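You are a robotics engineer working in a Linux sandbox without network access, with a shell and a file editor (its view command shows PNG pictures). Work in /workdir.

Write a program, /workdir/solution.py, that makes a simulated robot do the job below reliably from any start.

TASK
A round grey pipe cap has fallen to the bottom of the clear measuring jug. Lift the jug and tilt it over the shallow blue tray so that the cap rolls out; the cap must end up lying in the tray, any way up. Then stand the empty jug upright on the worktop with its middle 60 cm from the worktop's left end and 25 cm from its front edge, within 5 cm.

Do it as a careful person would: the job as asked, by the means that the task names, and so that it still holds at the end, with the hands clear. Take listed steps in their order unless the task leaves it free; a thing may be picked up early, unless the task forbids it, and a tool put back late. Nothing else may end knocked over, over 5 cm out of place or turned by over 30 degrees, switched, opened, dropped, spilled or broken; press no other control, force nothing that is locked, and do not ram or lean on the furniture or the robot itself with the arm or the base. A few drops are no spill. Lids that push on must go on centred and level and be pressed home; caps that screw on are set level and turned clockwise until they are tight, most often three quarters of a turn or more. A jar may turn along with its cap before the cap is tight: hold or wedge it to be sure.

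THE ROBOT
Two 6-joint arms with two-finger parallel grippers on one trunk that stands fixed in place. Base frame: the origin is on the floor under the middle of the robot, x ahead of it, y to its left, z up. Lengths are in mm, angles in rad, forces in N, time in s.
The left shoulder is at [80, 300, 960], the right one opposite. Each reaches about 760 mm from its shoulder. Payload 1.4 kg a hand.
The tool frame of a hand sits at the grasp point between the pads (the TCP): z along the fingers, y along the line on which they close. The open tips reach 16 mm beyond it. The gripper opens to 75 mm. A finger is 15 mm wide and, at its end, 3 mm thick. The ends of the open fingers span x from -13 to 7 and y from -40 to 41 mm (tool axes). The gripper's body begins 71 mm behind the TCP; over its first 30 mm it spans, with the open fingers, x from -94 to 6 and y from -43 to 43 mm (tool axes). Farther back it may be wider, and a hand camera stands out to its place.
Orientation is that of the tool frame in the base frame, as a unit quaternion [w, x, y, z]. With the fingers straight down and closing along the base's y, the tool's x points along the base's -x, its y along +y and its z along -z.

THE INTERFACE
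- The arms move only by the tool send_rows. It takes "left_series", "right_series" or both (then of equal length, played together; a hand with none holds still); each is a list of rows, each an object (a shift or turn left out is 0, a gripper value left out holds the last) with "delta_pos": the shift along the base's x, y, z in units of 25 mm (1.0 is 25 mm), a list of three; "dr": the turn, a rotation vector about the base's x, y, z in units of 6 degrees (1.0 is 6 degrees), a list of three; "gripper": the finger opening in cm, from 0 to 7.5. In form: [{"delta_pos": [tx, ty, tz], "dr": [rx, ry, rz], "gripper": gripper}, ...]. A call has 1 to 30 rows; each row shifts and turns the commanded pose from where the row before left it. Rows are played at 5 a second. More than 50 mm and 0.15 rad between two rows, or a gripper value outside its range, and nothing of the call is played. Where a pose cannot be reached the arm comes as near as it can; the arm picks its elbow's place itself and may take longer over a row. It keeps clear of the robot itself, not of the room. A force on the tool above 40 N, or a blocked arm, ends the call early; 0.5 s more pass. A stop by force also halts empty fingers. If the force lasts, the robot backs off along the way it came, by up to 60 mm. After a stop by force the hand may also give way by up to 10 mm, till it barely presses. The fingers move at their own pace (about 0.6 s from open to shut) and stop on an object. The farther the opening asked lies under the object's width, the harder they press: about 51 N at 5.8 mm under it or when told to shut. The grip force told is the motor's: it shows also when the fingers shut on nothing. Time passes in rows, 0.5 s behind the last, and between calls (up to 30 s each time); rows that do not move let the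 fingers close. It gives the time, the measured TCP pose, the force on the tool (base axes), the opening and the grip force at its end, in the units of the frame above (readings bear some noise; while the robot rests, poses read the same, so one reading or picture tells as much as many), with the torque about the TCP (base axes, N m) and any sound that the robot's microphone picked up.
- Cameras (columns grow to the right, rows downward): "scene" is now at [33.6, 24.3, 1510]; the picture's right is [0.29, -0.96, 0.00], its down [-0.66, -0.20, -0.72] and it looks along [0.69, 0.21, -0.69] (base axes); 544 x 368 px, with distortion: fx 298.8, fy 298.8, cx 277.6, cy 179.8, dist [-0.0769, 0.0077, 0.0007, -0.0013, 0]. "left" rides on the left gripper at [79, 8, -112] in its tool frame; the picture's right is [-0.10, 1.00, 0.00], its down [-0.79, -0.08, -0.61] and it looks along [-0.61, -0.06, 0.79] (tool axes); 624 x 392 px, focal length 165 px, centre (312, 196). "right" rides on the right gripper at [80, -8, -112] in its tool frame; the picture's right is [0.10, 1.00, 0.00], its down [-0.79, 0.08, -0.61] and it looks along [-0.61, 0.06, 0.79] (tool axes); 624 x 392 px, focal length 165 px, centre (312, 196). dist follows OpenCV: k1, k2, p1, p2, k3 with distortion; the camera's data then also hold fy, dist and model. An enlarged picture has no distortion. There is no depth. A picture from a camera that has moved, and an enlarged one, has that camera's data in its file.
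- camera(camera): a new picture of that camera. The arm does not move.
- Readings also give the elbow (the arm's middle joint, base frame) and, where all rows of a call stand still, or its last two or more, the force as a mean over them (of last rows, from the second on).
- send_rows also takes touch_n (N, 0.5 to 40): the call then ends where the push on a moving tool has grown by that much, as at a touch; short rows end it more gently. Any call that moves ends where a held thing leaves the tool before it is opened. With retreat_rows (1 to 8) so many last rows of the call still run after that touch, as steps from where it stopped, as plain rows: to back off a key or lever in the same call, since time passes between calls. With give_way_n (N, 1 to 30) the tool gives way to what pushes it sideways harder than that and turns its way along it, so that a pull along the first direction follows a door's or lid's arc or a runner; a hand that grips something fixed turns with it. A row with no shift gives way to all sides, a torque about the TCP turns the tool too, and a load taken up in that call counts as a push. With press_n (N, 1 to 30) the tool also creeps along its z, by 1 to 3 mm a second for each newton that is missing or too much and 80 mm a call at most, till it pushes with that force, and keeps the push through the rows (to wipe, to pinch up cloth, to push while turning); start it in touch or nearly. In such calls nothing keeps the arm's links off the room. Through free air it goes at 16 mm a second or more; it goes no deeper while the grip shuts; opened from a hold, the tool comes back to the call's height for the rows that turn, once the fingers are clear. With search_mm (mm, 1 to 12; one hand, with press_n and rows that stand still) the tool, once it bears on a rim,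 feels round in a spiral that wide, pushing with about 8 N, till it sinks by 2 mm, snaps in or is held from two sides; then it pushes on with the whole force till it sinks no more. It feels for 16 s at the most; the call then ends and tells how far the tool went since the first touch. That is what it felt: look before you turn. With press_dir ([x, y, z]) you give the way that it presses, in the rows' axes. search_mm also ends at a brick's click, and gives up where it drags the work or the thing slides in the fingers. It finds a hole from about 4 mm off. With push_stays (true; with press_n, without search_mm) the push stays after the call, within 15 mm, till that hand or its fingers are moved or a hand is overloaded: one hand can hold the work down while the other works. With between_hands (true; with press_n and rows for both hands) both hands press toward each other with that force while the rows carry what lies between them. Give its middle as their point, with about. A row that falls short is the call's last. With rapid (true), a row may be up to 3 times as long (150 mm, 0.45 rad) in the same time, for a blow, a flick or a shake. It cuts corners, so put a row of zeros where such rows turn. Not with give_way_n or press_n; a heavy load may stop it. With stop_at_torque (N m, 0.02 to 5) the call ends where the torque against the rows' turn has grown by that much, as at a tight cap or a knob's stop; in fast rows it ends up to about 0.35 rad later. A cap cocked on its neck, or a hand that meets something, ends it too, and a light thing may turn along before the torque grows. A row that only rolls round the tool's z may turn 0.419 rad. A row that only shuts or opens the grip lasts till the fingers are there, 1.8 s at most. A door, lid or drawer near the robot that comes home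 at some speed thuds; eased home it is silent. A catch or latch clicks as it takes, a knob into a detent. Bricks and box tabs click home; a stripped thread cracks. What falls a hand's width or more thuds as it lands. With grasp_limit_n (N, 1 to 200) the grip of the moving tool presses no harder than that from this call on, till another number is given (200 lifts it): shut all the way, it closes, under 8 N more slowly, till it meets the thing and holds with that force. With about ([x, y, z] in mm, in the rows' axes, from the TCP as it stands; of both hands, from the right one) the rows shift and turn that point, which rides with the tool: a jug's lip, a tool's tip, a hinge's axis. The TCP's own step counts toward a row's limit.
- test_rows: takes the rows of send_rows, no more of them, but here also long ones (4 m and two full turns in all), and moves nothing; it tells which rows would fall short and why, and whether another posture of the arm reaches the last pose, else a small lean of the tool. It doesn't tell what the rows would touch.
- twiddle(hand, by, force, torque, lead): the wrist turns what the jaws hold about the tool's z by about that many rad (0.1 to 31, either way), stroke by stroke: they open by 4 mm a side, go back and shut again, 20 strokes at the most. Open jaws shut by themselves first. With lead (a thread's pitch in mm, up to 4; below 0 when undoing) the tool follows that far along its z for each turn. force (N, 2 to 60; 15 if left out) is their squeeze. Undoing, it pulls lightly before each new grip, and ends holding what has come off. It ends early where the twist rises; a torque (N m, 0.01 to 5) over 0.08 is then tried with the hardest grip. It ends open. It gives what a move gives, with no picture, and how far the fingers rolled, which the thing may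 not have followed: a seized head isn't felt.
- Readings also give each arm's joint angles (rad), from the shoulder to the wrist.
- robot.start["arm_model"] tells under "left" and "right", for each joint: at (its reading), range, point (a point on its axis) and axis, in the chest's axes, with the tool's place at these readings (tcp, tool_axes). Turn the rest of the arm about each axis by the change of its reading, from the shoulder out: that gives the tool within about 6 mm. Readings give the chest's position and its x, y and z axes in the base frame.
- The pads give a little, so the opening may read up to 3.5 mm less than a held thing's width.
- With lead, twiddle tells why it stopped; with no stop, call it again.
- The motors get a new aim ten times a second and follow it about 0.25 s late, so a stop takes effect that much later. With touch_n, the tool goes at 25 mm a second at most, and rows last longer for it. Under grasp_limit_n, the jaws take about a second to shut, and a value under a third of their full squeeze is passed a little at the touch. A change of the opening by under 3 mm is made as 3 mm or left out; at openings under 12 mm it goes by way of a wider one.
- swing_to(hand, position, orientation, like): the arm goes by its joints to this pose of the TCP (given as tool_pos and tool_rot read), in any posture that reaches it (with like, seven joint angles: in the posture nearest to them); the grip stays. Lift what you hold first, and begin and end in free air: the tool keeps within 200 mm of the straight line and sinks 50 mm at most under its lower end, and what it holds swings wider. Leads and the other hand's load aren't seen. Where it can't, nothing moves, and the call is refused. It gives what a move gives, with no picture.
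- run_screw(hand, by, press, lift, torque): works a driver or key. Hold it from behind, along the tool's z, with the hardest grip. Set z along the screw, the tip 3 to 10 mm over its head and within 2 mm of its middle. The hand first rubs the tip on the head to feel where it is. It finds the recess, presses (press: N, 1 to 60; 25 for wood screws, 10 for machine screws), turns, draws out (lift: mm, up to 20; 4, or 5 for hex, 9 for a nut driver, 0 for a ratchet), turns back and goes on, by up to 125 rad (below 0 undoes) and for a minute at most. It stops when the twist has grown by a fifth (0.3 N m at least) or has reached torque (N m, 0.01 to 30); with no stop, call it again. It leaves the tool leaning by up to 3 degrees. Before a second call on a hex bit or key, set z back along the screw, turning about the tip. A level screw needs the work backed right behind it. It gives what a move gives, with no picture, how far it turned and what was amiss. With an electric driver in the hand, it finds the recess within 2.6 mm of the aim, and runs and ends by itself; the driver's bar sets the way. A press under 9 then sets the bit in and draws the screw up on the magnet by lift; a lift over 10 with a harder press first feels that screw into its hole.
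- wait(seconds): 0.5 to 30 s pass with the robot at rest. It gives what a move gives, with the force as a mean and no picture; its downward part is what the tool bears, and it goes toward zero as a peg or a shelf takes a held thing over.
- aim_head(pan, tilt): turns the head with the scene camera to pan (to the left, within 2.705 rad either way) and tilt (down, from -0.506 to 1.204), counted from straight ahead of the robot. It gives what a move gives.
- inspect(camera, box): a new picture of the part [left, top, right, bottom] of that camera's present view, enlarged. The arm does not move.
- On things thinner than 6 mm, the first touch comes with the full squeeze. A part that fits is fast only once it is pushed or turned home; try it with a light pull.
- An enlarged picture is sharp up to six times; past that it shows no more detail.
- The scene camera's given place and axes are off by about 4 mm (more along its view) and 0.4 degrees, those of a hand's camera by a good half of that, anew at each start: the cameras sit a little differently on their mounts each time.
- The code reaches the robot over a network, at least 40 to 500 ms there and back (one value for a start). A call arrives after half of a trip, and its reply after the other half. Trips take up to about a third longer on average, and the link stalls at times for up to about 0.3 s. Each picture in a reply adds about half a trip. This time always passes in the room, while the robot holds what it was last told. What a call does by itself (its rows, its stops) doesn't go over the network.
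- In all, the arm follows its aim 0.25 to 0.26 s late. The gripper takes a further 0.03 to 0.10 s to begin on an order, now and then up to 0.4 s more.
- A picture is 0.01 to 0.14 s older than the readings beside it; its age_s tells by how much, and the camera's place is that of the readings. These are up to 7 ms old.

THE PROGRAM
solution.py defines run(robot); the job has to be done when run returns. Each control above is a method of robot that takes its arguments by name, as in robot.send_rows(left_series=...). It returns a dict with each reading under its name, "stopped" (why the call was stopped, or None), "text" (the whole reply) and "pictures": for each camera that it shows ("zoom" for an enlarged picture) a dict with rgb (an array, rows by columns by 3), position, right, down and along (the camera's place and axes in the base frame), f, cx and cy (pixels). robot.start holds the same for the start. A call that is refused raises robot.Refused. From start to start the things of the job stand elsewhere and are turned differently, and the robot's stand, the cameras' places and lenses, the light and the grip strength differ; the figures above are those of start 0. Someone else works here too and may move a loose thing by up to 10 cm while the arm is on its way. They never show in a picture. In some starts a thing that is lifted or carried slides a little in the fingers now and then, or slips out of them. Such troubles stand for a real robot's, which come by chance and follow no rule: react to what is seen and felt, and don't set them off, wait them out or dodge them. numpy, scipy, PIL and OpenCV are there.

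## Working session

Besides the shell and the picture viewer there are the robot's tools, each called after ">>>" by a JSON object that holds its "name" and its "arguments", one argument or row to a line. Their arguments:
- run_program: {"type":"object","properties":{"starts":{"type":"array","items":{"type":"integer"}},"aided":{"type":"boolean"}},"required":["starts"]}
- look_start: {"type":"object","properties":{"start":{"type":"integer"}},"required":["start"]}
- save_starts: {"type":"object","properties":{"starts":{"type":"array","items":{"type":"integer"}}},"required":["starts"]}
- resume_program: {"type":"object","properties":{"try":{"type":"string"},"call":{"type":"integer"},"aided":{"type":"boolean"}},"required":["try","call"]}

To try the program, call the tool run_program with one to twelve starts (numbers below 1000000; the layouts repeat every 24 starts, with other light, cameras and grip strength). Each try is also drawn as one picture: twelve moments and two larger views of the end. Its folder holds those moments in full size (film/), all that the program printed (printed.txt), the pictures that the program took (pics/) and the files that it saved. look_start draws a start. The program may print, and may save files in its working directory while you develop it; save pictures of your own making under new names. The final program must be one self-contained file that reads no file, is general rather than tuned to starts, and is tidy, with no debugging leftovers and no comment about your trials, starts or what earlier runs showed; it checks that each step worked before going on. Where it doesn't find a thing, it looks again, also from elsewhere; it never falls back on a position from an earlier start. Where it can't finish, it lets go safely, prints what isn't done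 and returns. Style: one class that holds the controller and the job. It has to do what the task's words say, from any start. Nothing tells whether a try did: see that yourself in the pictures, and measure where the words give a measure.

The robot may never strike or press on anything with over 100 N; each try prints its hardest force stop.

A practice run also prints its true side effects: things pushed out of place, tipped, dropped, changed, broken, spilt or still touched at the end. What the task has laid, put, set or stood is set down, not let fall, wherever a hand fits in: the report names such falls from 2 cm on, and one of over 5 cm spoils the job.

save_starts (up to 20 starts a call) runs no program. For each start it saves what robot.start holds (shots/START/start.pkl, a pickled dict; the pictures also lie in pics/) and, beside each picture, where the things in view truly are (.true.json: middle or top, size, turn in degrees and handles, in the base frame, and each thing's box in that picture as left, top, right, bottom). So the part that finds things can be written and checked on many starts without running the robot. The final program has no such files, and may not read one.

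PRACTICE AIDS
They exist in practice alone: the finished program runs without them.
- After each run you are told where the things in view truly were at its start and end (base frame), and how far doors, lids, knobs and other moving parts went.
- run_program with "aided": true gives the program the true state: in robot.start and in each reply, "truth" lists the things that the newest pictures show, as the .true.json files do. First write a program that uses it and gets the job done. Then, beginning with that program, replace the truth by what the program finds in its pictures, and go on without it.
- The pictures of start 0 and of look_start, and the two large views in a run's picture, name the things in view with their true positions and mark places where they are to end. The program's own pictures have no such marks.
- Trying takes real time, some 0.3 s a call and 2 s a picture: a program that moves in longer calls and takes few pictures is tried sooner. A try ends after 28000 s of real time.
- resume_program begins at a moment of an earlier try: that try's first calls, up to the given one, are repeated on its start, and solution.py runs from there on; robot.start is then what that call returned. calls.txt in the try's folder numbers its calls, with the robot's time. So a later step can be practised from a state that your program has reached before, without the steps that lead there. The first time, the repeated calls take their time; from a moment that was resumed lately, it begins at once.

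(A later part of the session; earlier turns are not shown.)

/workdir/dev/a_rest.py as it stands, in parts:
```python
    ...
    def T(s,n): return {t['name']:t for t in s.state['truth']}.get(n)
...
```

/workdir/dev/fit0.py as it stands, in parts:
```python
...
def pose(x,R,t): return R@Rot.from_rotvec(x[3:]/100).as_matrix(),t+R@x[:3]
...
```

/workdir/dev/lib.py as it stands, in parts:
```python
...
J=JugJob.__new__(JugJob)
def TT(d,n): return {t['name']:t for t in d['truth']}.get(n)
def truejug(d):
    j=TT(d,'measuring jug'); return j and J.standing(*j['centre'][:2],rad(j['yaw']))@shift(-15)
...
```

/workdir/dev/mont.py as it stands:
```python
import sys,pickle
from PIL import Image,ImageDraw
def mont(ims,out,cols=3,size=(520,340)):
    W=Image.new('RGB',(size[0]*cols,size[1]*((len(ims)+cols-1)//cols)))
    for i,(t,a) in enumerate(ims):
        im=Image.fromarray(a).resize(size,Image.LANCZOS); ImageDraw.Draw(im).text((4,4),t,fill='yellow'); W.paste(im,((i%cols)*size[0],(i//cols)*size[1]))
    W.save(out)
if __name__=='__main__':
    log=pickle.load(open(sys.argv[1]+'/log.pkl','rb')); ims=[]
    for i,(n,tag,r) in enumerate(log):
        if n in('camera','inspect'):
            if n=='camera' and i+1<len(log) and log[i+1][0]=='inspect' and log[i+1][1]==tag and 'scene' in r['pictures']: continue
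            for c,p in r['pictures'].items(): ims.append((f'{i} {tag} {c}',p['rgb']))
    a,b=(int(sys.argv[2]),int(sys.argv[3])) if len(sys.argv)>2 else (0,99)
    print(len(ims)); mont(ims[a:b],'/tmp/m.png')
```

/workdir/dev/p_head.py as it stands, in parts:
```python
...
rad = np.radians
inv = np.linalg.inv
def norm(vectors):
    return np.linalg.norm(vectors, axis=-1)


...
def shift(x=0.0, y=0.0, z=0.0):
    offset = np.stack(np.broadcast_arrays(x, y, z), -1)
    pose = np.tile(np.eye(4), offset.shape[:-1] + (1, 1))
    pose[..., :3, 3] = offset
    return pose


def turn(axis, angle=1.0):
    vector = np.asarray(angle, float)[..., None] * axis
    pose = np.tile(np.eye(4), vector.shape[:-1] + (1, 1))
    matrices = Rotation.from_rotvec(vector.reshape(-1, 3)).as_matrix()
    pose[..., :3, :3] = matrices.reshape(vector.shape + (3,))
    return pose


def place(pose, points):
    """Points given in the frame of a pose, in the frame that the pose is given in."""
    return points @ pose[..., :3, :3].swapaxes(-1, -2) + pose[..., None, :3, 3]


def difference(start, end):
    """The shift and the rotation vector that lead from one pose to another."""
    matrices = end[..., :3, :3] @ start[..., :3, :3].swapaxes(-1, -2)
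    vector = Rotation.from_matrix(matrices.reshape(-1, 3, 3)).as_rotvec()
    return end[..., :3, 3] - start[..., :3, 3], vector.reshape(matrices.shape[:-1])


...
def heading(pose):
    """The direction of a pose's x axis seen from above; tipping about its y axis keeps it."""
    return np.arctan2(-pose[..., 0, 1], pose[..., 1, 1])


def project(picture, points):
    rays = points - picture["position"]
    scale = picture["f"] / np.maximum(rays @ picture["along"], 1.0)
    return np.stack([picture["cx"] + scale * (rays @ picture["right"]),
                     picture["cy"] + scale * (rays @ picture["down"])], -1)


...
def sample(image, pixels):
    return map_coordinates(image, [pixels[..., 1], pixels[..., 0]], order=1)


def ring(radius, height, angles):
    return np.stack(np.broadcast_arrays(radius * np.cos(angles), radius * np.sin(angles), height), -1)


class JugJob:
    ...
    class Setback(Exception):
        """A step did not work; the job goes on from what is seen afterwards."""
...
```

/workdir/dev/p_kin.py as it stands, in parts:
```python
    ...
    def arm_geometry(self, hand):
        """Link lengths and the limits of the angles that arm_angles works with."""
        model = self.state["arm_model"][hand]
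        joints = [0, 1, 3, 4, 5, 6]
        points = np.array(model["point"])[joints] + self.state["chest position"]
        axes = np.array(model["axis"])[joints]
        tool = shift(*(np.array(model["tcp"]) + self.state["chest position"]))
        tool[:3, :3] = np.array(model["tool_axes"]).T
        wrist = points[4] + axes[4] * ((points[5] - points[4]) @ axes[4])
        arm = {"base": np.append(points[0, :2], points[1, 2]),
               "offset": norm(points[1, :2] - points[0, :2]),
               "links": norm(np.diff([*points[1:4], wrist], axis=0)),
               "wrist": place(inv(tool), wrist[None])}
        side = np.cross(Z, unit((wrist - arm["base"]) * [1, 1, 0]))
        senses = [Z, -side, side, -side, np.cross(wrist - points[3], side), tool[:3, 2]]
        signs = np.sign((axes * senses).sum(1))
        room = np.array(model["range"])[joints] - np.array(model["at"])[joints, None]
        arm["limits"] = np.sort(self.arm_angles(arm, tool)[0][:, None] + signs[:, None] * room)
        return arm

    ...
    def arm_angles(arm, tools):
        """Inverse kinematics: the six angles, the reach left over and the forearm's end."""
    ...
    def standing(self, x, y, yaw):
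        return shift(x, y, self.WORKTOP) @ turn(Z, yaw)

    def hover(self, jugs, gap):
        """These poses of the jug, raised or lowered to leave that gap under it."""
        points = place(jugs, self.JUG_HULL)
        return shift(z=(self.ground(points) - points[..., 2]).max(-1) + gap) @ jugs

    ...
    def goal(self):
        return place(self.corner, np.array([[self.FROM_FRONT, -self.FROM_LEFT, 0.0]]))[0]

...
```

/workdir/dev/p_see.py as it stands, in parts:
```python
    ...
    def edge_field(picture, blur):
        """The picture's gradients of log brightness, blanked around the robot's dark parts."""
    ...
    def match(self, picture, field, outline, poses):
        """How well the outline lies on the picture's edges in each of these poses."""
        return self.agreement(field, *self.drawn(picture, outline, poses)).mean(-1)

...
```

View /tmp/m.png

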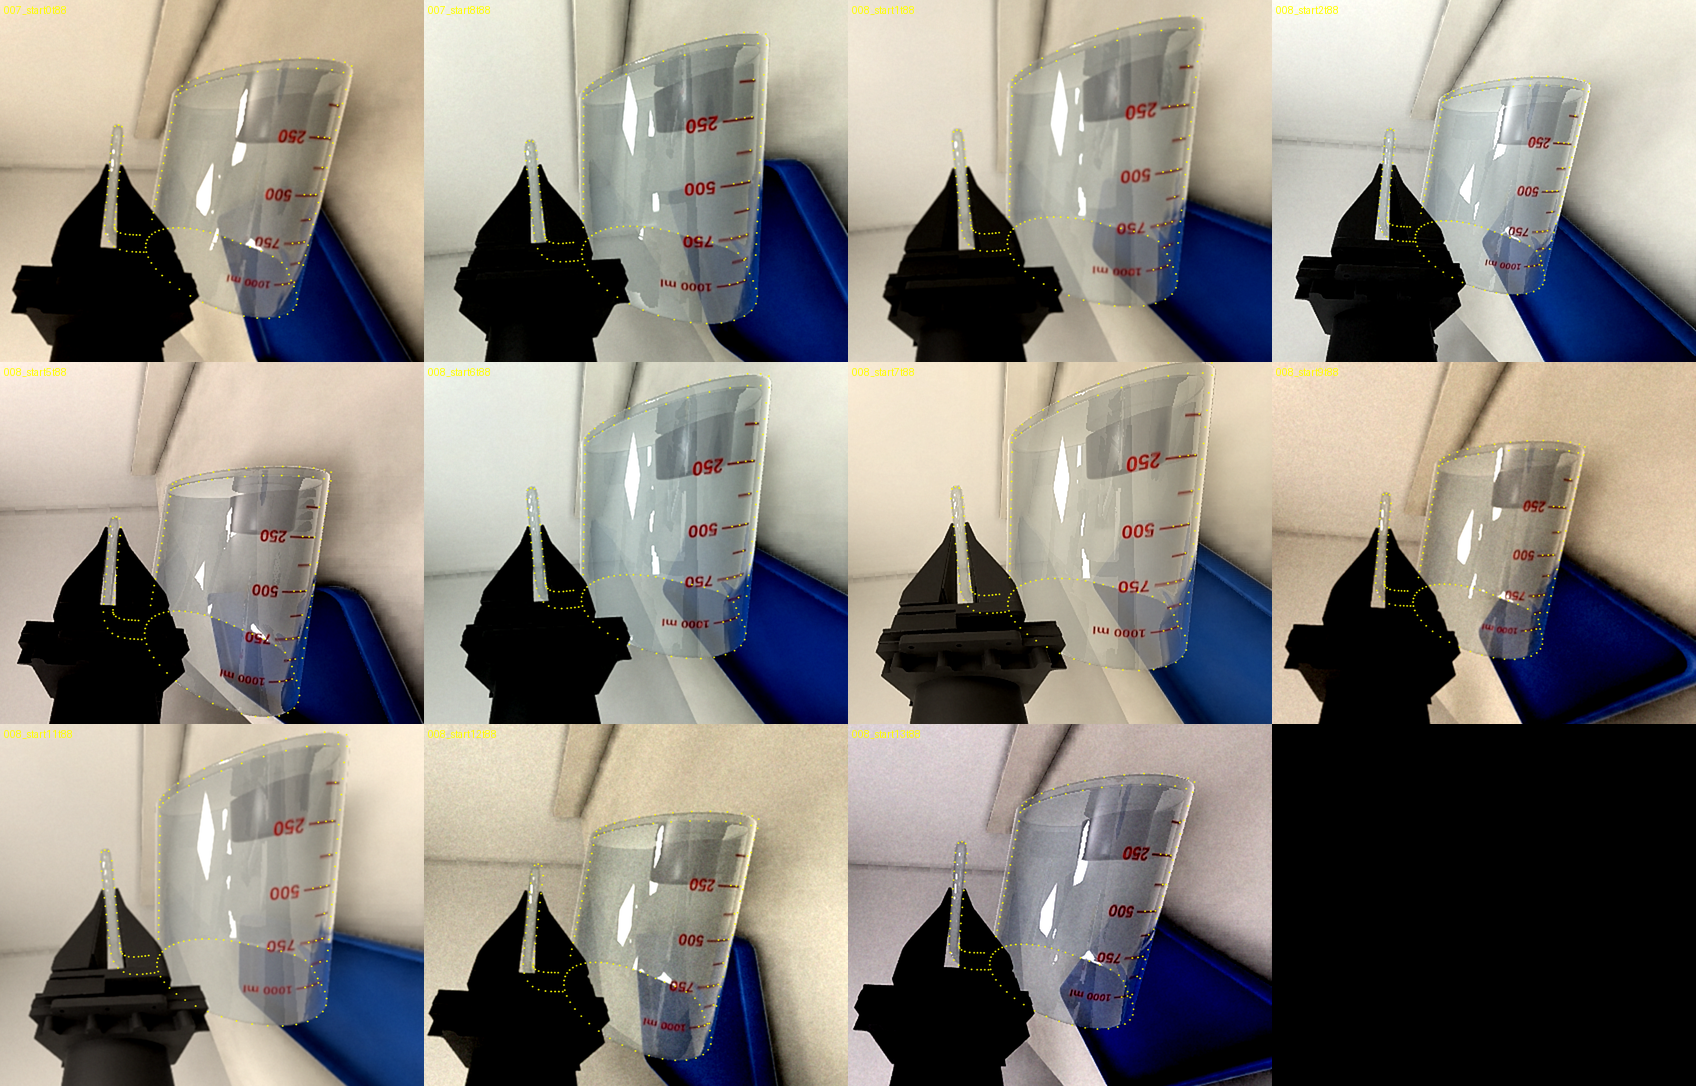

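```bash
cd /workdir/dev && cat > t4.py <<'E'
from lib import *
ims=[]
for run in ['007_start0','007_start8']+[f'008_start{i}' for i in (1,2,3,4,5,6,7,9,10,13)]:
    D=pickle.load(open(f'/workdir/runs/{run}/data.pkl','rb'))
    d=[d for d in D if d['tag']=='work'][0]; p=d['pic']; cl=TT(D[1],'microfibre cloth')['centre']
    x,y=np.meshgrid(np.arange(1150,250,-2.5),np.arange(750,-600,-2.5),indexing='ij')
    uv=project(p,np.stack([x,y,906+0*x],-1)).astype(np.float32)
    im=cv2.remap(p['rgb'],uv[...,0],uv[...,1],cv2.INTER_LINEAR).copy()
    cv2.circle(im,(int((750-cl[1]-961)/2.5),int((1150-cl[0]+208)/2.5)),3,(255,0,0),-1)
    ims.append((run,im))
mont(ims,'/tmp/m.png',3,(540,360))
E
python t4.py
```

```text
(no output)
```

View /tmp/m.png

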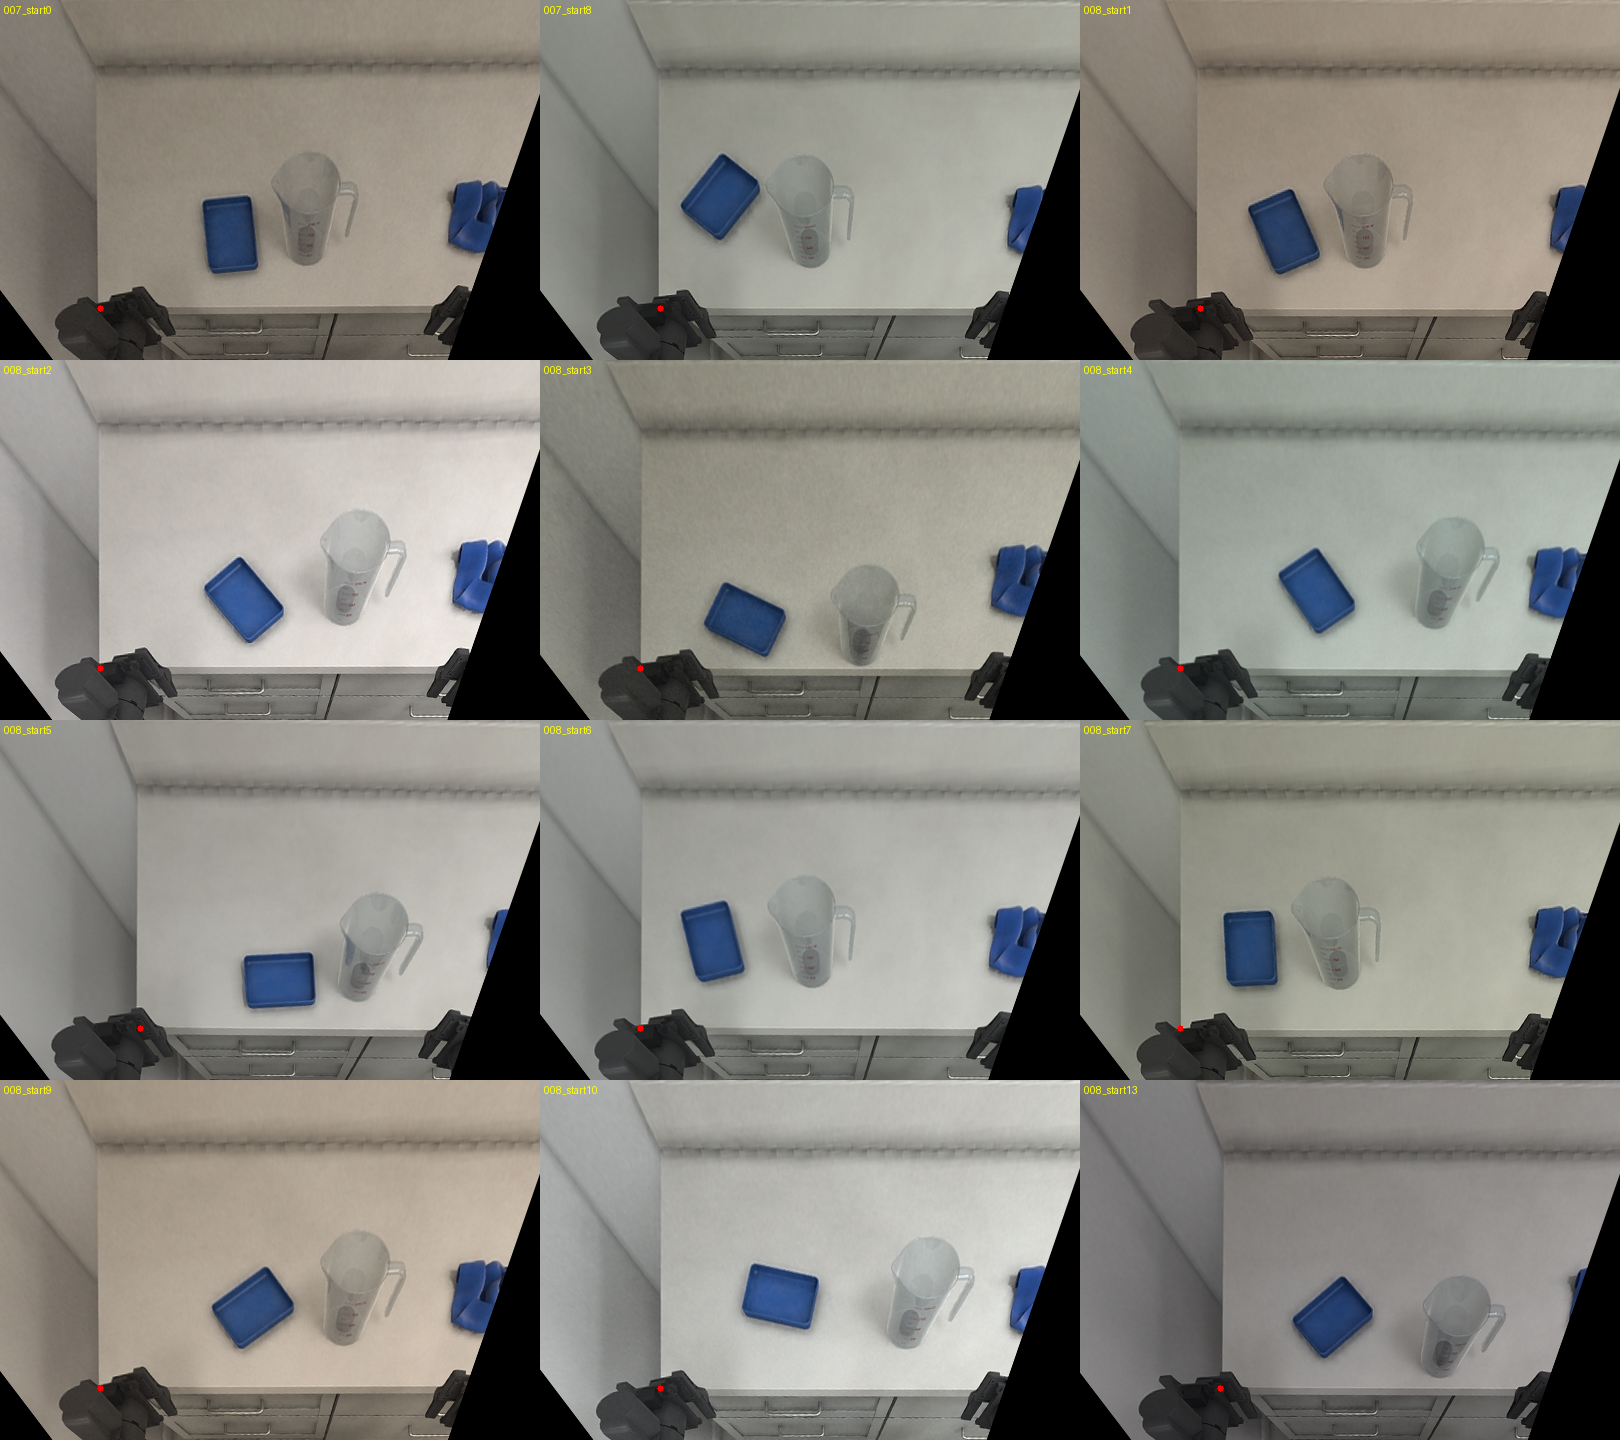

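```bash
cd /workdir/dev && cat > p_find.py <<'E'
    # ------------------------------------------------------------------ finding things

    @staticmethod
    def colours(picture):
        """Maps from 0 to 1 of the picture's blue parts and of its dark grey parts."""
        rgb = cv2.GaussianBlur(picture["rgb"].astype(np.float32), (0, 0), 1.0) + 5
        usual = np.percentile(rgb, 70, axis=(0, 1))
        blueness = np.log(rgb[..., 2] / rgb[..., 0])
        blue = np.clip((blueness - np.percentile(blueness, 30) - 0.15) / 0.2, 0, 1)
        return blue, (rgb < 0.5 * usual).all(2) * (blue < 0.5)

    def find_edge(self, picture, inside, outward, stretch):
        """A point of the first long straight edge met when going outward, and its true bearing."""
        bearings = outward + rad(np.arange(-5, 5.1, 0.5))
        frames = self.standing(*inside[:2], bearings)
        distances = np.arange(0, 800, 2.0)
        lines = np.stack(np.broadcast_arrays(distances[:, None], np.linspace(*stretch, 60), 0.0), -1)
        pixels = project(picture, place(frames, lines.reshape(-1, 3)))
        shade = sample(np.log(picture["rgb"].mean(2) + 10), pixels).reshape(len(frames), len(distances), -1)
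        steps = np.abs(np.median(shade[:, 6:] - shade[:, :-6], -1))
        clear = np.flatnonzero(steps.max(0) > 0.04)
        if not len(clear):
            raise self.Setback("the worktop's edges are not in sight")
        near = steps[:, clear[0]:clear[0] + 6]
        frame, index = np.unravel_index(near.argmax(), near.shape)
        middle = [[distances[clear[0] + index + 3], np.mean(stretch), 0.0]]
        return place(frames[frame], np.array(middle))[0], bearings[frame]

    def find_corner(self, picture):
        """The worktop's front left corner, sought outward from the tray."""
        tray = self.tray[:3, 3]
        front, bearing = self.find_edge(picture, tray, np.pi, (0, 450))
        frame = self.standing(*front[:2], bearing - np.pi)
        left, _ = self.find_edge(picture, [front[0], tray[1]], bearing - np.pi / 2, (-520, -80))
        return frame @ shift(y=place(inv(frame), left[None])[0, 1])

    def tray_match(self, picture, colours, poses):
        """The share of the tray's outline that has blue inside and none outside, for each pose."""
        corners = self.TRAY_HALF * [[1, 1], [-1, 1], [-1, -1], [1, -1]]
        shares = np.linspace(0.1, 0.9, 7)[:, None, None]
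        edge = (corners + shares * (np.roll(corners, -1, 0) - corners)).reshape(-1, 2)
        outward = np.tile([[0, 1], [-1, 0], [0, -1], [1, 0]], (len(shares), 1))
        eye = place(inv(poses), picture["position"][None])[..., :2]
        heights = self.TRAY_HEIGHT * (((eye - edge) * outward).sum(-1, keepdims=True) < 0)
        blue, dark = colours
        total = 0.0
        for margin in (3.0, 9.0, 22.0):
            sides = [np.concatenate(np.broadcast_arrays(*(edge + sign * margin * outward).T[..., None], heights), -1)
                     for sign in (-1, 1)]
            inner, outer = (project(picture, place(poses, side)) for side in sides)
            total += ((sample(blue, inner) - sample(blue, outer)) * sample(1.0 - dark, outer)).mean(-1)
        return total / 3

    def find_tray(self, picture, guesses, reach):
        """The tray's best pose within reach of any of these points, and how well it matches."""
        colours = self.colours(picture)
        offsets = np.arange(-reach, reach + 1, 10.0)
        poses = np.concatenate([self.spots(x + offsets, y + offsets, rad(np.arange(0, 180, 10)))
                                for x, y in guesses])
        for size in (8.0, 4.0, 2.0, 0.0):
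            scores = self.tray_match(picture, colours, poses)
            best = poses[scores.argmax()]
            offsets = np.linspace(-size, size, 5)
            poses = best @ shift(z=-self.WORKTOP) @ self.spots(offsets, offsets, rad(offsets))
        return best, scores.max()

    def blue_things(self, picture):
        """The ground plans (pose and half sides) of the blue things at the worktop's level."""
        x, y = np.meshgrid(np.arange(300, 1000, 4.0), np.arange(-800, 800, 4.0))
        ground = np.stack([x, y, np.full_like(x, self.WORKTOP + self.TRAY_HEIGHT / 2)], -1)
        mask = sample(self.colours(picture)[0], project(picture, ground)) > 0.5
        count, labels = cv2.connectedComponents(mask.astype(np.uint8))
        patches = [ground[labels == label, :2] for label in range(1, count)]
        boxes = [cv2.minAreaRect(patch.astype(np.float32)) for patch in patches if len(patch) > 200]
        return [(self.standing(*middle, rad(angle)), np.array(sides) / 2) for middle, sides, angle in boxes]

    def find_jug(self, picture):
        """Likely poses of the standing jug, the best first."""
        field = self.edge_field(picture, 1.3)
        poses = self.corner @ shift(z=-self.WORKTOP) @ self.spots(np.arange(30, 480, 6.0), np.arange(-1000, -30, 6.0), 0.0)
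        scores = self.match(picture, field, self.jug_outline, poses)
        found = []
        for _ in range(6):
            x, y = poses[scores.argmax(), :2, 3]
            scores[norm(poses[:, :2, 3] - [x, y]) < 30] = -1
            offsets = np.arange(-6, 7, 3.0)
            turned = self.spots(x + offsets, y + offsets, rad(np.arange(0, 360, 5)))
            matches = self.match(picture, field, self.jug_outline, turned)
            found.append((matches.max(), turned[matches.argmax()]))
        return sorted(found, key=lambda option: -option[0])

E
python - <<'E'
p='p_kin.py'; s=open(p).read()
s=s.replace('''    def hover(self''','''    def spots(self, xs, ys, yaws):
        """Standing poses for all combinations of these coordinates."""
        return self.standing(*(grid.ravel() for grid in np.meshgrid(xs, ys, yaws)))

    def hover(self''',1)
open(p,'w').write(s)
E
cat > t5.py <<'E'
from lib import *
for run in ['007_start0','007_start8']+[f'008_start{i}' for i in (1,2,3,4,5,6,7,9,10,11,12,13)]:
    D=pickle.load(open(f'/workdir/runs/{run}/data.pkl','rb'))
    d=[d for d in D if d['tag']=='work'][0]; p=d['pic']; cl=TT(D[1],'microfibre cloth')['centre']; t0=time.time()
    B=J.blue_things(p); R=[J.find_tray(p,[b[0][:2,3]],30) for b in B]; J.tray,sc=max(R,key=lambda r:r[1]); t=TT(d,'blue parts tray')
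    J.corner=J.find_corner(p); t1=time.time(); F=J.find_jug(p); J0=truejug(d)
    print(run,'tray',[round(float(r[1]),2) for r in R],J.tray[:2,3]-t['centre'][:2],'%.0f'%((np.degrees(heading(J.tray))-t['yaw']+90)%180-90),'corner',J.corner[:2,3]-[cl[0]-208,cl[1]+961],'%.1f'%np.degrees(heading(J.corner)),'jug',[round(float(f[0]),2) for f in F[:4]],F[0][1][:2,3]-J0[:2,3],'%.0f'%np.degrees(heading(F[0][1])),'%.1f %.1f'%(t1-t0,time.time()-t1))
    d=[d for d in D if d['tag']=='jug'][0]
    Jf,sc=J.fit(d['pic'],J.jug_outline,F[0][1],F[0][1][:3,3],np.array([8,8,.1,.001,.001,.08]),500); print('      zoom %.2f'%sc,Jf[:2,3]-J0[:2,3],'%.1f'%np.degrees(heading(Jf)))
E
python t5.py
```

```text
007_start0 tray [0.44, 0.98] [6. 6.] 1 corner [28.1 20.4] -2.0 jug [0.53, 0.31, 0.25, 0.21] [3.6 6.7] -90 0.2 0.8
      zoom 0.45 [3.8 5.7] -89.5
007_start8 tray [0.31, 0.89] [1.1 2.5] 0 corner [16.9 16.2] -2.0 jug [0.5, 0.27, 0.21, 0.17] [-2.5  5.4] -90 0.1 0.7
      zoom 0.50 [-2.5  3.1] -89.5
008_start1 tray [0.29, 0.97] [0.9 4.1] 0 corner [13.  18.3] -1.5 jug [0.51, 0.21, 0.19, 0.17] [-1.2  1.5] -90 0.1 0.7
      zoom 0.49 [-1.9  0.8] -89.0
008_start2 tray [0.44, 0.98] [7.2 0.4] 0 corner [29.2 13.4] -2.0 jug [0.5, 0.3, 0.23, 0.22] [ 4.6 -0.5] -90 0.2 0.7
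      zoom 0.42 [ 5.1 -1.6] -89.1
008_start3 tray [0.44, 0.91] [ 0.6 -1.6] 0 corner [56.7 16.4] -4.5 jug [0.45, 0.29, 0.16, 0.16] [-0.6  2.8] -90 0.1 0.7
      zoom 0.45 [-2.  -0.1] -89.4
008_start4 tray [0.43, 0.92] [0.7 0.7] 0 corner [25.3 17.8] -2.5 jug [0.51, 0.28, 0.25, 0.21] [-3.   0.8] -90 0.1 0.6
      zoom 0.42 [-4.8  2. ] -90.0
008_start5 tray [0.96] [1.5 6.3] -1 corner [25.6 21. ] -2.5 jug [0.51, 0.27, 0.23, 0.18] [-2.8  4.6] -90 0.1 0.7
      zoom 0.41 [-3.9  7.2] -90.2
008_start6 tray [0.42, 0.9] [ 1.7 -2.9] -1 corner [21.1  9.5] -2.5 jug [0.51, 0.3, 0.23, 0.22] [-3.8 -0.3] -90 0.1 0.8
      zoom 0.52 [-2.4 -0.1] -89.9
008_start7 tray [0.43, 0.92] [-1.7 -1.3] 0 corner [12.9 11.4] -2.0 jug [0.53, 0.28, 0.2, 0.18] [-7.3  1.6] -90 0.1 0.6
      zoom 0.50 [-6.3 -0.4] -89.4
008_start9 tray [0.45, 0.97] [7.4 2.7] 0 corner [30.2 16.6] -2.0 jug [0.51, 0.27, 0.21, 0.16] [5.6 1.7] -90 0.1 0.7
      zoom 0.44 [4.5 0.8] -89.2
008_start10 tray [0.29, 0.92] [-1.  -0.8] 0 corner [19.7  9.4] -2.0 jug [0.49, 0.26, 0.23, 0.19] [-4.9  1.5] -90 0.1 0.8
      zoom 0.45 [-5.   0.9] -89.5
008_start11 tray [0.49, 0.91] [-5.6  6.4] 1 corner [30.6 27.5] -4.0 jug [0.53, 0.29, 0.25, 0.24] [-5.8 10.2] -90 0.1 0.7
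      zoom 0.53 [-6.2  8.5] -89.2
008_start12 tray [0.39, 0.94] [3.7 6.2] 0 corner [31.8 28.4] -4.5 jug [0.46, 0.3, 0.21, 0.21] [3. 4.] -90 0.1 0.7
      zoom 0.45 [0.5 6.1] -89.3
008_start13 tray [0.88] [ 0.8 -3.7] -1 corner [21.8  4.1] -2.0 jug [0.48, 0.25, 0.23, 0.2] [-0.5  1.9] -90 0.1 0.8
      zoom 0.45 [-3.   1.4] -88.5
```

```bash
cd /workdir/dev && python - <<'E'
p='p_find.py'; s=open(p).read()
a=s.index("    def find_edge"); b=s.index("    def tray_match")
s=s[:a]+'''    def find_edge(self, picture, frames, stretch):
        """Of these frames, the one square to a long straight edge, moved along its x onto the first."""
        distances = np.arange(0, 800, 2.0)
        lines = np.stack(np.broadcast_arrays(distances[:, None], np.linspace(*stretch, 60), 0.0), -1)
        pixels = project(picture, place(frames, lines.reshape(-1, 3)))
        shade = sample(np.log(picture["rgb"].mean(2) + 10), pixels).reshape(len(frames), len(distances), -1)
        steps = np.abs(np.percentile(shade[:, :-4] - shade[:, 4:], 40, axis=-1))
        best = steps.max(1).argmax()
        clear = np.flatnonzero(steps[best] > 0.035)
        if not len(clear):
            raise self.Setback("the worktop's edges are not in sight")
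        return frames[best] @ shift(distances[clear[0] + steps[best, clear[0]:clear[0] + 5].argmax() + 2])

    def find_corner(self, picture):
        """The worktop's front left corner, sought outward from the tray."""
        frames = self.standing(*self.tray[:2, 3], rad(np.arange(170, 190.1, 0.25)))
        front = self.find_edge(picture, frames, (0, 450))
        left = self.find_edge(picture, front @ turn(Z, [-np.pi / 2]), (-520, -80))
        return left @ turn(Z, -np.pi / 2)

'''+s[b:]
open(p,'w').write(s)
E
python t5.py | grep -o "^0[^ ]*\|corner.*jug" | paste - -
cat > t6.py <<'E'
from lib import *
ims=[]
for run in ['007_start0','007_start8']+[f'008_start{i}' for i in (1,2,5,6,7,9,10,11,12,13)]:
    D=pickle.load(open(f'/workdir/runs/{run}/data.pkl','rb')); dr=None; out=run
    for d in D:
        if d['cam']=='scene' or d['tag'] not in('near','t88','out'): continue
        p=dict(d['pic']); T=d['tools'][d['cam']]
        cor=lambda dr: shift(*(T[:3,3]+dr[:3]))@turn(dr[3:])@shift(*-T[:3,3])
        if d['tag']=='near':
            Jf,sc=J.fit(p,J.jug_outline,truejug(d),T[:3,3],np.array([12,12,14,.06,.06,.06]))
            dr=np.r_[0,0,0,np.cross(Jf[:3,2],Z)]; dr[2]=906-(cor(dr)@Jf)[2,3]; H=inv(Jf)@T; H[1,3]=-8; continue
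        C=cor(dr); p['position']=place(C,p['position'][None])[0]
        for k in('right','down','along'): p[k]=C[:3,:3]@p[k]
        T=C@T; Jf,sc=J.fit(p,J.jug_outline,T@inv(H),T[:3,3],np.array([8,8,8,.06,.06,.06])); H=inv(Jf)@T
        t=TT(d,'blue parts tray'); t0=time.time(); tr,sc=J.find_tray(p,[t['centre'][:2]],110)
        g=np.log(p['rgb'].mean(2)+10)
        P=lambda x0,x1: np.stack(np.meshgrid(np.linspace(x0,x1,7),[0],np.linspace(12,30,5)),-1).reshape(-1,3)
        m=lambda P: np.median(sample(g,project(p,place(Jf,P))))
        out+='  | %s %.2f %s %.0f cap %.2f %.2f'%(d['tag'],sc,tr[:2,3]-t['centre'][:2],(np.degrees(heading(tr))-t['yaw']+90)%180-90,m(P(-38,-14))-m(P(15,35)),m(P(-38,-14))-m(P(-38,-14)+[0,0,40]))
        if d['tag']=='t88':
            b,dk=J.colours(p); im=np.dstack([dk*200,p['rgb'][...,1]//2,b*255]).astype(np.uint8)
            for z in(0,20): cv2.polylines(im,[project(p,place(tr,np.c_[J.TRAY_HALF*[[1,1],[-1,1],[-1,-1],[1,-1]],[z]*4])).astype(np.int32)],True,(255,255,0))
            ims.append((run,im))
        else: break
    print(out,'%.1fs'%(time.time()-t0))
mont(ims[:12],'/tmp/m.png',4,(420,264))
E
python t6.py
```

```text
007_start0	corner [ -67. -290.] 5.8 jug
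007_start0  | t88 0.28 [-85.4 -39.7] 29 cap -0.12 -0.08  | out 0.31 [ 49.2 -92.1] -89 cap -0.04 -0.05 0.2s
007_start8  | t88 0.31 [-62.1 -14.4] -31 cap -0.14 -0.16  | out 0.32 [-29.7 -82.9] -87 cap 0.00 0.04 0.2s
008_start1  | t88 0.32 [-67.3 -43.2] 6 cap -0.21 -0.16  | out 0.26 [-45.3 -67.2] 26 cap 0.00 0.04 0.1s
008_start2  | t88 0.36 [-48.7 -58.5] 12 cap -0.09 -0.06  | out 0.32 [  0.2 -10.2] 2 cap 0.02 -0.01 0.2s
008_start5  | t88 0.28 [-42.6 -98.4] -29 cap -0.14 -0.08  | out 0.26 [ -11.9 -118.8] -4 cap -0.03 0.02 0.2s
008_start6  | t88 0.32 [-60.9 -42.9] 24 cap -0.18 -0.14  | out 0.25 [-18.5 -81.3] 37 cap 0.00 0.04 0.1s
008_start7  | t88 0.30 [-74.9 -29. ] 23 cap -0.19 -0.14  | out 0.28 [-20.9 -86.1] 51 cap 0.01 0.05 0.2s
008_start9  | t88 0.48 [-1.4 -1.4] 2 cap -0.15 -0.12  | out 0.46 [-6.2 -5.2] 4 cap 0.03 0.04 0.2s
008_start10  | t88 0.35 [-44.7 -24.7] 52 cap -0.15 -0.11  | out 0.30 [ -31.7 -103.8] 1 cap -0.03 0.02 0.2s
008_start11  | t88 0.33 [-64.9 -39.7] -2 cap -0.23 -0.16  | out 0.28 [-59.7 -48.5] 9 cap 0.02 0.03 0.1s
008_start12  | t88 0.30 [-7.2 16.8] 1 cap -0.16 -0.10  | out 0.28 [ 55.6 -82.6] -60 cap -0.01 -0.02 0.2s
008_start13  | t88 0.41 [10. 10.] -1 cap -0.12 -0.11  | out 0.33 [11.3  8.5] 1 cap -0.01 -0.04 0.2sTraceback (most recent call last):
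  File "/workdir/dev/t5.py", line 6, in <module>
    J.corner=J.find_corner(p); t1=time.time(); F=J.find_jug(p); J0=truejug(d)
             ~~~~~~~~~~~~~^^^
  File "<string>", line 503, in find_corner
  File "<string>", line 496, in find_edge
lib.JugJob.Setback: the worktop's edges are not in sight
```

View /tmp/m.png

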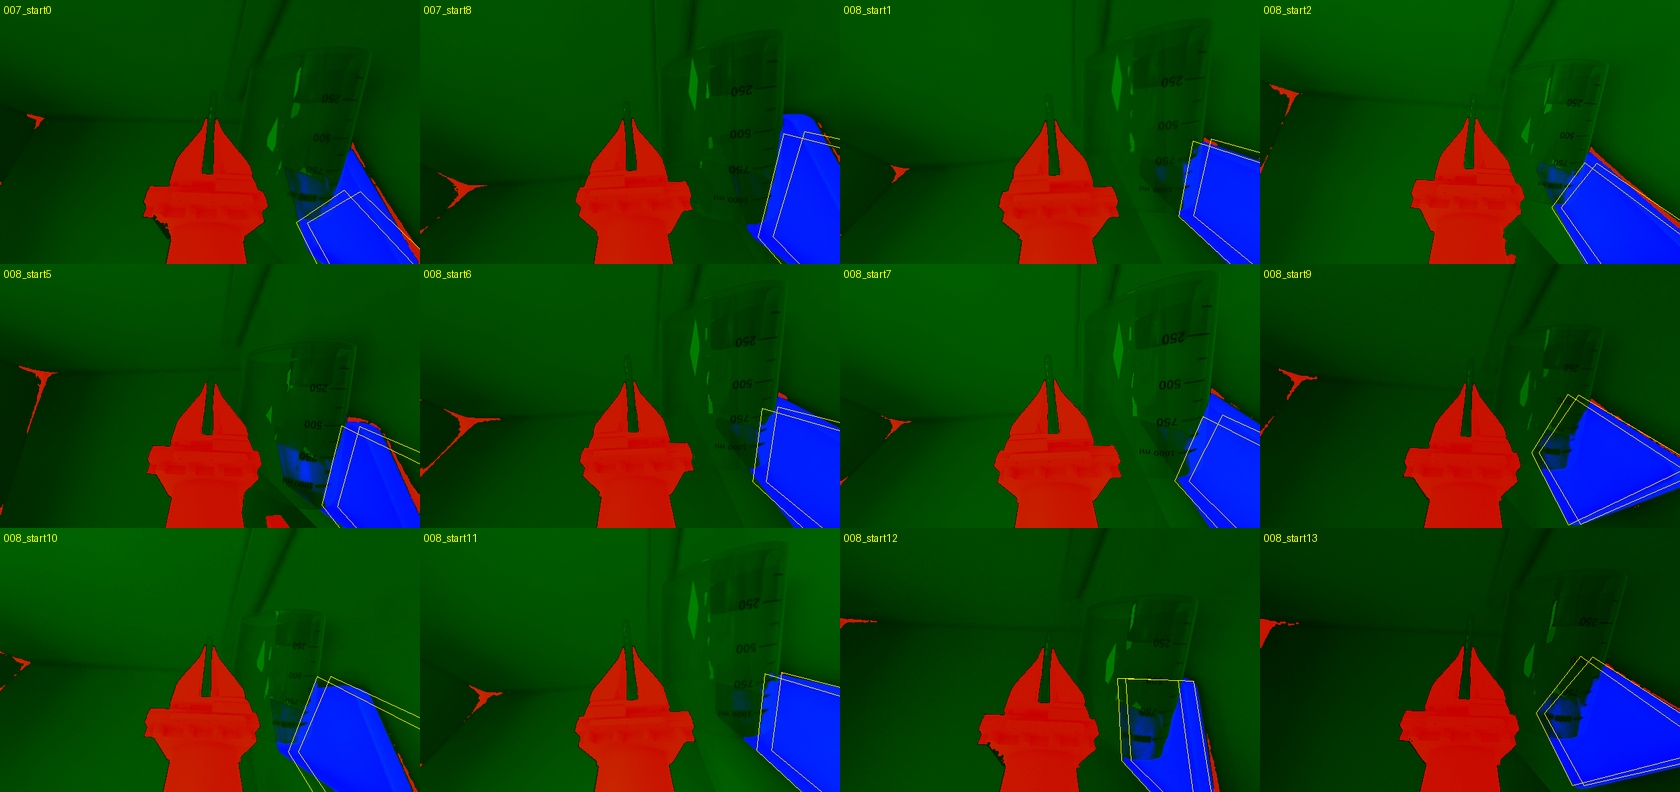

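```bash
cd /workdir/dev && cat > p_find.py <<'E'
    # ------------------------------------------------------------------ finding things

    @staticmethod
    def blueness(picture):
        """A map from 0 to 1 of the picture's blue parts."""
        rgb = cv2.GaussianBlur(picture["rgb"].astype(np.float32), (0, 0), 1.0) + 5
        tint = np.log(rgb[..., 2] / rgb[..., 0])
        return np.clip((tint - np.percentile(tint, 30) - 0.2) / 0.2, 0, 1)

    def in_sight(self, picture, jug=None):
        """A map of the pixels that neither the arms nor the jug cover."""
        rgb = picture["rgb"]
        dark = (rgb.max(2) < 0.5 * np.percentile(rgb.max(2), 70)) & (self.blueness(picture) < 0.5)
        hidden = cv2.morphologyEx(dark.astype(np.uint8), cv2.MORPH_OPEN, np.ones((7, 7)))
        bodies = [] if jug is None else [place(jug, self.JUG_HULL * [1.1, 1.1, 1.03])]
        if picture["camera"] == "scene":
            girth = ring(48.0, 0.0, np.arange(12) * np.pi / 6) @ [picture["right"], picture["down"], picture["along"]]
            for hand in self.HANDS:
                wrist = self.arm_angles(self.arms[hand], self.reading(hand))[2]
                bodies.append(np.vstack([wrist + girth, self.state[hand + "_elbow"] + girth]))
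        for body in bodies:
            cv2.fillConvexPoly(hidden, cv2.convexHull(project(picture, body).astype(np.int32)), 1)
        return 1.0 - cv2.dilate(hidden, np.ones((5, 5)))

    def find_edge(self, picture, frames, stretch):
        """Of these frames, the one square to a long straight edge, moved along its x onto the first."""
        distances = np.arange(0, 800, 2.0)
        lines = np.stack(np.broadcast_arrays(distances[:, None], np.linspace(*stretch, 60), 0.0), -1)
        pixels = project(picture, place(frames, lines.reshape(-1, 3)))
        shade = sample(np.log(picture["rgb"].mean(2) + 10), pixels).reshape(len(frames), len(distances), -1)
        inner, outer = shade[:, :-4], shade[:, 4:]
        steps = np.abs(np.median((inner - outer) * (inner * outer > 0), -1))
        best = steps.max(1).argmax()
        clear = np.flatnonzero(steps[best] > 0.035)
        if not len(clear):
            raise self.Setback("the worktop's edges are not in sight")
        return frames[best] @ shift(distances[clear[0] + steps[best, clear[0]:clear[0] + 5].argmax() + 2])

    def find_corner(self, picture):
        """The worktop's front left corner, sought outward from the tray."""
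        frames = self.standing(*self.tray[:2, 3], rad(np.arange(170, 190.1, 0.25)))
        front = self.find_edge(picture, frames, (0, 450))
        left = self.find_edge(picture, front @ turn(Z, [-np.pi / 2]), (-520, -80))
        return left @ turn(Z, -np.pi / 2)

    def tray_match(self, picture, blue, seen, poses):
        """From -1 to 1 for each pose: whether the tray's outline has blue inside and none outside."""
        corners = self.TRAY_HALF * [[1, 1], [-1, 1], [-1, -1], [1, -1]]
        shares = np.linspace(0.1, 0.9, 7)[:, None, None]
        edge = (corners + shares * (np.roll(corners, -1, 0) - corners)).reshape(-1, 2)
        outward = np.tile([[0, 1], [-1, 0], [0, -1], [1, 0]], (len(shares), 1))
        eye = place(inv(poses), picture["position"][None])[..., :2]
        heights = self.TRAY_HEIGHT * (((eye - edge) * outward).sum(-1, keepdims=True) < 0) * Z
        total = 0.0
        for margin in (-22.0, -10.0, -4.0, 4.0, 10.0, 22.0):
            pixels = project(picture, place(poses, np.pad(edge + margin * outward, ((0, 0), (0, 1))) + heights))
            total += sample(seen * (1 - 2 * blue), pixels).mean(-1) * np.sign(margin)
        return total / 6

    def find_tray(self, pictures, guess, reach, jug=None):
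        """The tray's best pose within reach of the guess, and how well it matches."""
        views = [(picture, self.blueness(picture), self.in_sight(picture, jug)) for picture in pictures]
        offsets = np.linspace(-reach, reach, int(reach / 5) + 1)
        steps = self.spots(offsets, offsets, rad(np.arange(-90, 90, 10)))
        best = guess
        for size in (8.0, 4.0, 2.0, 0.0):
            poses = best @ shift(z=-self.WORKTOP) @ steps
            scores = sum(self.tray_match(*view, poses) for view in views) - norm(difference(guess, poses)[0]) / 2000
            best, offsets = poses[scores.argmax()], np.linspace(-size, size, 5)
            steps = self.spots(offsets, offsets, rad(offsets))
        return best, scores.max()

    def blue_things(self, picture):
        """The ground plans (pose and half sides) of the blue things at the worktop's level."""
        x, y = np.meshgrid(np.arange(300, 1000, 4.0), np.arange(-800, 800, 4.0))
        ground = np.stack([x, y, np.full_like(x, self.WORKTOP + self.TRAY_HEIGHT / 2)], -1)
        mask = sample(self.blueness(picture), project(picture, ground)) > 0.5
        count, labels = cv2.connectedComponents(mask.astype(np.uint8))
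        patches = [ground[labels == label, :2] for label in range(1, count)]
        boxes = [cv2.minAreaRect(patch.astype(np.float32)) for patch in patches if len(patch) > 200]
        return [(self.standing(*middle, rad(angle)), np.array(sides) / 2) for middle, sides, angle in boxes]

    def find_jug(self, picture):
        """The likeliest pose of the standing jug anywhere on the worktop, and how well it matches."""
        field = self.edge_field(picture, 1.3)
        poses = self.corner @ shift(z=-self.WORKTOP) @ self.spots(np.arange(30, 480, 6), np.arange(-1000, -30, 6), 0)
        scores = self.match(picture, field, self.jug_outline, poses)
        offsets, found = np.arange(-6, 7, 3), []
        for _ in range(6):
            x, y = poses[scores.argmax(), :2, 3]
            scores[norm(poses[:, :2, 3] - [x, y]) < 30] = -1
            turned = self.spots(x + offsets, y + offsets, rad(np.arange(0, 360, 5)))
            matches = self.match(picture, field, self.jug_outline, turned)
            found.append((turned[matches.argmax()], matches.max()))
        return max(found, key=lambda option: option[1])

E
cat >> lib.py <<'E'
def setup(d,start):
    J.state=dict(start); J.arms={h:J.arm_geometry(h) for h in J.HANDS}; J.reading=lambda h:d['tools'][h]
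    for h in J.HANDS:
        arm=J.arms[h]; a,_,end=J.arm_angles(arm,d['tools'][h]); J.state[h+'_elbow']=arm['base']+ring(arm['offset']+arm['links'][0]*np.cos(a[1]),arm['links'][0]*np.sin(a[1]),a[0])
    d['pic']['camera']=d['cam']
E
cat > t5.py <<'E'
from lib import *
for run in ['007_start0','007_start8']+[f'008_start{i}' for i in (1,2,3,4,5,6,7,9,10,11,12,13)]:
    D=pickle.load(open(f'/workdir/runs/{run}/data.pkl','rb')); st=pickle.load(open(f"/workdir/shots/{run.split('start')[1]}/start.pkl",'rb'))
    d=[d for d in D if d['tag']=='work'][0]; p=d['pic']; cl=TT(D[1],'microfibre cloth')['centre']; t0=time.time(); setup(d,st)
    B=J.blue_things(p); R=[J.find_tray([p],b[0],30) for b in B]; J.tray,sc=max(R,key=lambda r:r[1]); t=TT(d,'blue parts tray')
    J.corner=J.find_corner(p)
    print(run,'tray',[round(float(r[1]),2) for r in R],J.tray[:2,3]-t['centre'][:2],'%.0f'%((np.degrees(heading(J.tray))-t['yaw']+90)%180-90),'corner',J.corner[:2,3]-[cl[0]-208,cl[1]+961],'%.1f'%np.degrees(heading(J.corner)),J.goal()[:2]-[cl[0]+42,cl[1]+361])
E
python t5.py
cat > t6.py <<'E'
from lib import *
ims=[]; rng=np.random.default_rng(0)
for run in ['007_start0','007_start8']+[f'008_start{i}' for i in (1,2,5,6,7,9,10,11,12,13)]:
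    D=pickle.load(open(f'/workdir/runs/{run}/data.pkl','rb')); dr=None; st=pickle.load(open(f"/workdir/shots/{run.split('start')[1]}/start.pkl",'rb'))
    for k,d in enumerate(D):
        if d['cam']=='scene' or d['tag'] not in('near','t88'): continue
        setup(d,st); p=dict(d['pic']); T=d['tools'][d['cam']]
        cor=lambda dr: shift(*(T[:3,3]+dr[:3]))@turn(dr[3:])@shift(*-T[:3,3])
        if d['tag']=='near':
            Jf,sc=J.fit(p,J.jug_outline,truejug(d),T[:3,3],np.array([12,12,14,.06,.06,.06]))
            dr=np.r_[0,0,0,np.cross(Jf[:3,2],Z)]; dr[2]=906-(cor(dr)@Jf)[2,3]; H=inv(Jf)@T; H[1,3]=-8; continue
        C=cor(dr); p['position']=place(C,p['position'][None])[0]
        for key in('right','down','along'): p[key]=C[:3,:3]@p[key]
        T=C@T; Jf,sc=J.fit(p,J.jug_outline,T@inv(H),T[:3,3],np.array([8,8,8,.06,.06,.06])); H=inv(Jf)@T
        t=TT(d,'blue parts tray'); t0=time.time(); ps=dict(D[k+1]['pic'],camera='scene'); T0=J.standing(*t['centre'][:2],rad(t['yaw'])); out=run
        for pics in([ps],[p],[ps,p]):
            out+=' |'
            for off in(0,70):
                a=rng.uniform(0,6.28); g=shift(off*np.cos(a),off*np.sin(a))@T0@turn(Z,off/200)
                tr,sc=J.find_tray(pics,g,110,Jf); out+=' %.2f %s %.0f'%(sc,(tr[:2,3]-t['centre'][:2]).round(0),(np.degrees(heading(tr))-t['yaw']+90)%180-90)
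        print(out)
        for q in(p,ps):
            im=np.dstack([(1-J.in_sight(q,Jf))*200,q['rgb'][...,1]//2,J.blueness(q)*255]).astype(np.uint8)
            for z in(0,20): cv2.polylines(im,[project(q,place(tr,np.c_[J.TRAY_HALF*[[1,1],[-1,1],[-1,-1],[1,-1]],[z]*4])).astype(np.int32)],True,(255,255,0))
            ims.append((run,im))
        break
mont(ims[:24],'/tmp/m.png',6,(300,200))
E
python t6.py
```

```text
007_start0 tray [0.48, 0.98] [5.8 5.9] 1 corner [-4.5  3.6] 0.8 [3.3 6.9]
007_start8 tray [0.32, 0.92] [0.9 2.6] -0 corner [-1.1  3.6] 0.0 [-1.1  3.6]
008_start1 tray [0.24, 0.98] [0.6 3.9] -0 corner [-2.4  8.7] -0.2 [-5.   7.6]
008_start2 tray [0.45, 0.99] [7.1 0.1] 0 corner [4.1 3.1] 0.0 [4.1 3.1]
008_start3 tray [0.45, 0.93] [ 1.4 -1.8] -1 corner [ 0.6 -0.3] -0.2 [-2.  -1.4]
008_start4 tray [0.45, 0.94] [0.2 0.8] -0 corner [3.8 8.2] -0.7 [-4.1  4.9]
008_start5 tray [0.97] [1.4 6.5] -1 corner [ 0.5 10.5] -0.5 [-4.7  8.3]
008_start6 tray [0.44, 0.92] [ 3. -2.] 0 corner [ 0. -2.] 0.0 [ 0. -2.]
008_start7 tray [0.46, 0.95] [-2.9 -1.1] 0 corner [-7.7 -2. ] 0.3 [-5.1 -0.9]
008_start9 tray [0.46, 0.98] [7.8 2. ] 0 corner [6.5 6.8] -0.2 [3.9 5.7]
008_start10 tray [0.24, 0.94] [-0.7 -1.9] -0 corner [-4.7 -1.9] 0.0 [-4.7 -1.9]
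008_start11 tray [0.52, 0.92] [-6.1  7.5] -0 corner [-6.4  5. ] 0.3 [-3.8  6.1]
008_start12 tray [0.38, 0.97] [3.5 5.9] 1 corner [0.5 8.9] 0.0 [0.5 8.9]
008_start13 tray [0.91] [ 0.7 -3.8] -0 corner [-8.  -8.1] 0.8 [-0.1 -4.8]
007_start0 | 0.75 [5. 7.] 2 0.72 [6. 6.] 2 | 0.25 [9. 1.] 3 0.22 [18.  3.] 8 | 0.98 [7. 4.] 2 0.95 [7. 4.] 2
007_start8 | 0.26 [37.  9.] -89 0.23 [37.  6.] 89 | 0.21 [ 8. 19.] -15 0.19 [12. 16.] -19 | 0.37 [39.  8.] -88 0.37 [3. 5.] 1
008_start1 | 0.32 [2. 4.] 4 0.28 [-27.  15.] 83 | 0.20 [30. 31.] 18 0.22 [30. 35.] 21 | 0.42 [-1.  4.] 5 0.38 [-32.  13.] -90
008_start2 | 0.76 [5. 0.] 0 0.72 [5. 1.] 0 | 0.35 [9. 2.] 1 0.32 [7. 3.] 3 | 1.10 [6. 2.] 2 1.06 [6. 1.] 2
008_start5 | 0.72 [2. 3.] -1 0.69 [1. 3.] -1 | 0.19 [-10.  12.] 18 0.15 [106.  11.] 47 | 0.75 [2. 3.] -1 0.71 [1. 4.] -1
008_start6 | 0.37 [ 3. -2.] 0 0.36 [-31.  17.] -86 | 0.24 [28. 30.] 28 0.19 [20. 34.] 33 | 0.51 [ 6. -2.] -2 0.47 [-29.  16.] -88
008_start7 | 0.34 [-4. -2.] 0 0.30 [-3. -3.] 0 | 0.18 [25. 13.] -29 0.16 [ 9. 34.] 69 | 0.46 [ 2. -2.] 1 0.43 [ 2. -1.] 1
008_start9 | 0.71 [6. 2.] 0 0.67 [6. 2.] 0 | 0.50 [-3. -1.] 2 0.46 [-2. -2.] 2 | 1.10 [6. 2.] 1 1.03 [ 1. -0.] -1
008_start10 | 0.68 [-1. -2.] 0 0.64 [-2. -1.] 0 | 0.36 [-13.  15.] 4 0.34 [-15.  14.] 5 | 0.75 [-12.   6.] 9 0.74 [-1.  3.] 0
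008_start11 | 0.32 [-6.  9.] 2 0.27 [-40.  12.] -87 | 0.25 [33. 26.] 1 0.21 [32.  3.] -70 | 0.44 [-0.  2.] -4 0.40 [-2.  3.] -3
008_start12 | 0.66 [3. 5.] 0 0.63 [4. 5.] 0 | 0.24 [-6. 11.] 2 0.21 [-9. 11.] 1 | 0.80 [3. 5.] 0 0.76 [3. 6.] 0
008_start13 | 0.79 [-0. -4.] 0 0.75 [-0. -4.] 0 | 0.40 [ 9. 13.] 1 0.38 [ 9. 13.] 1 | 0.96 [-3. -3.] 4 0.93 [ 4. -0.] 0
```

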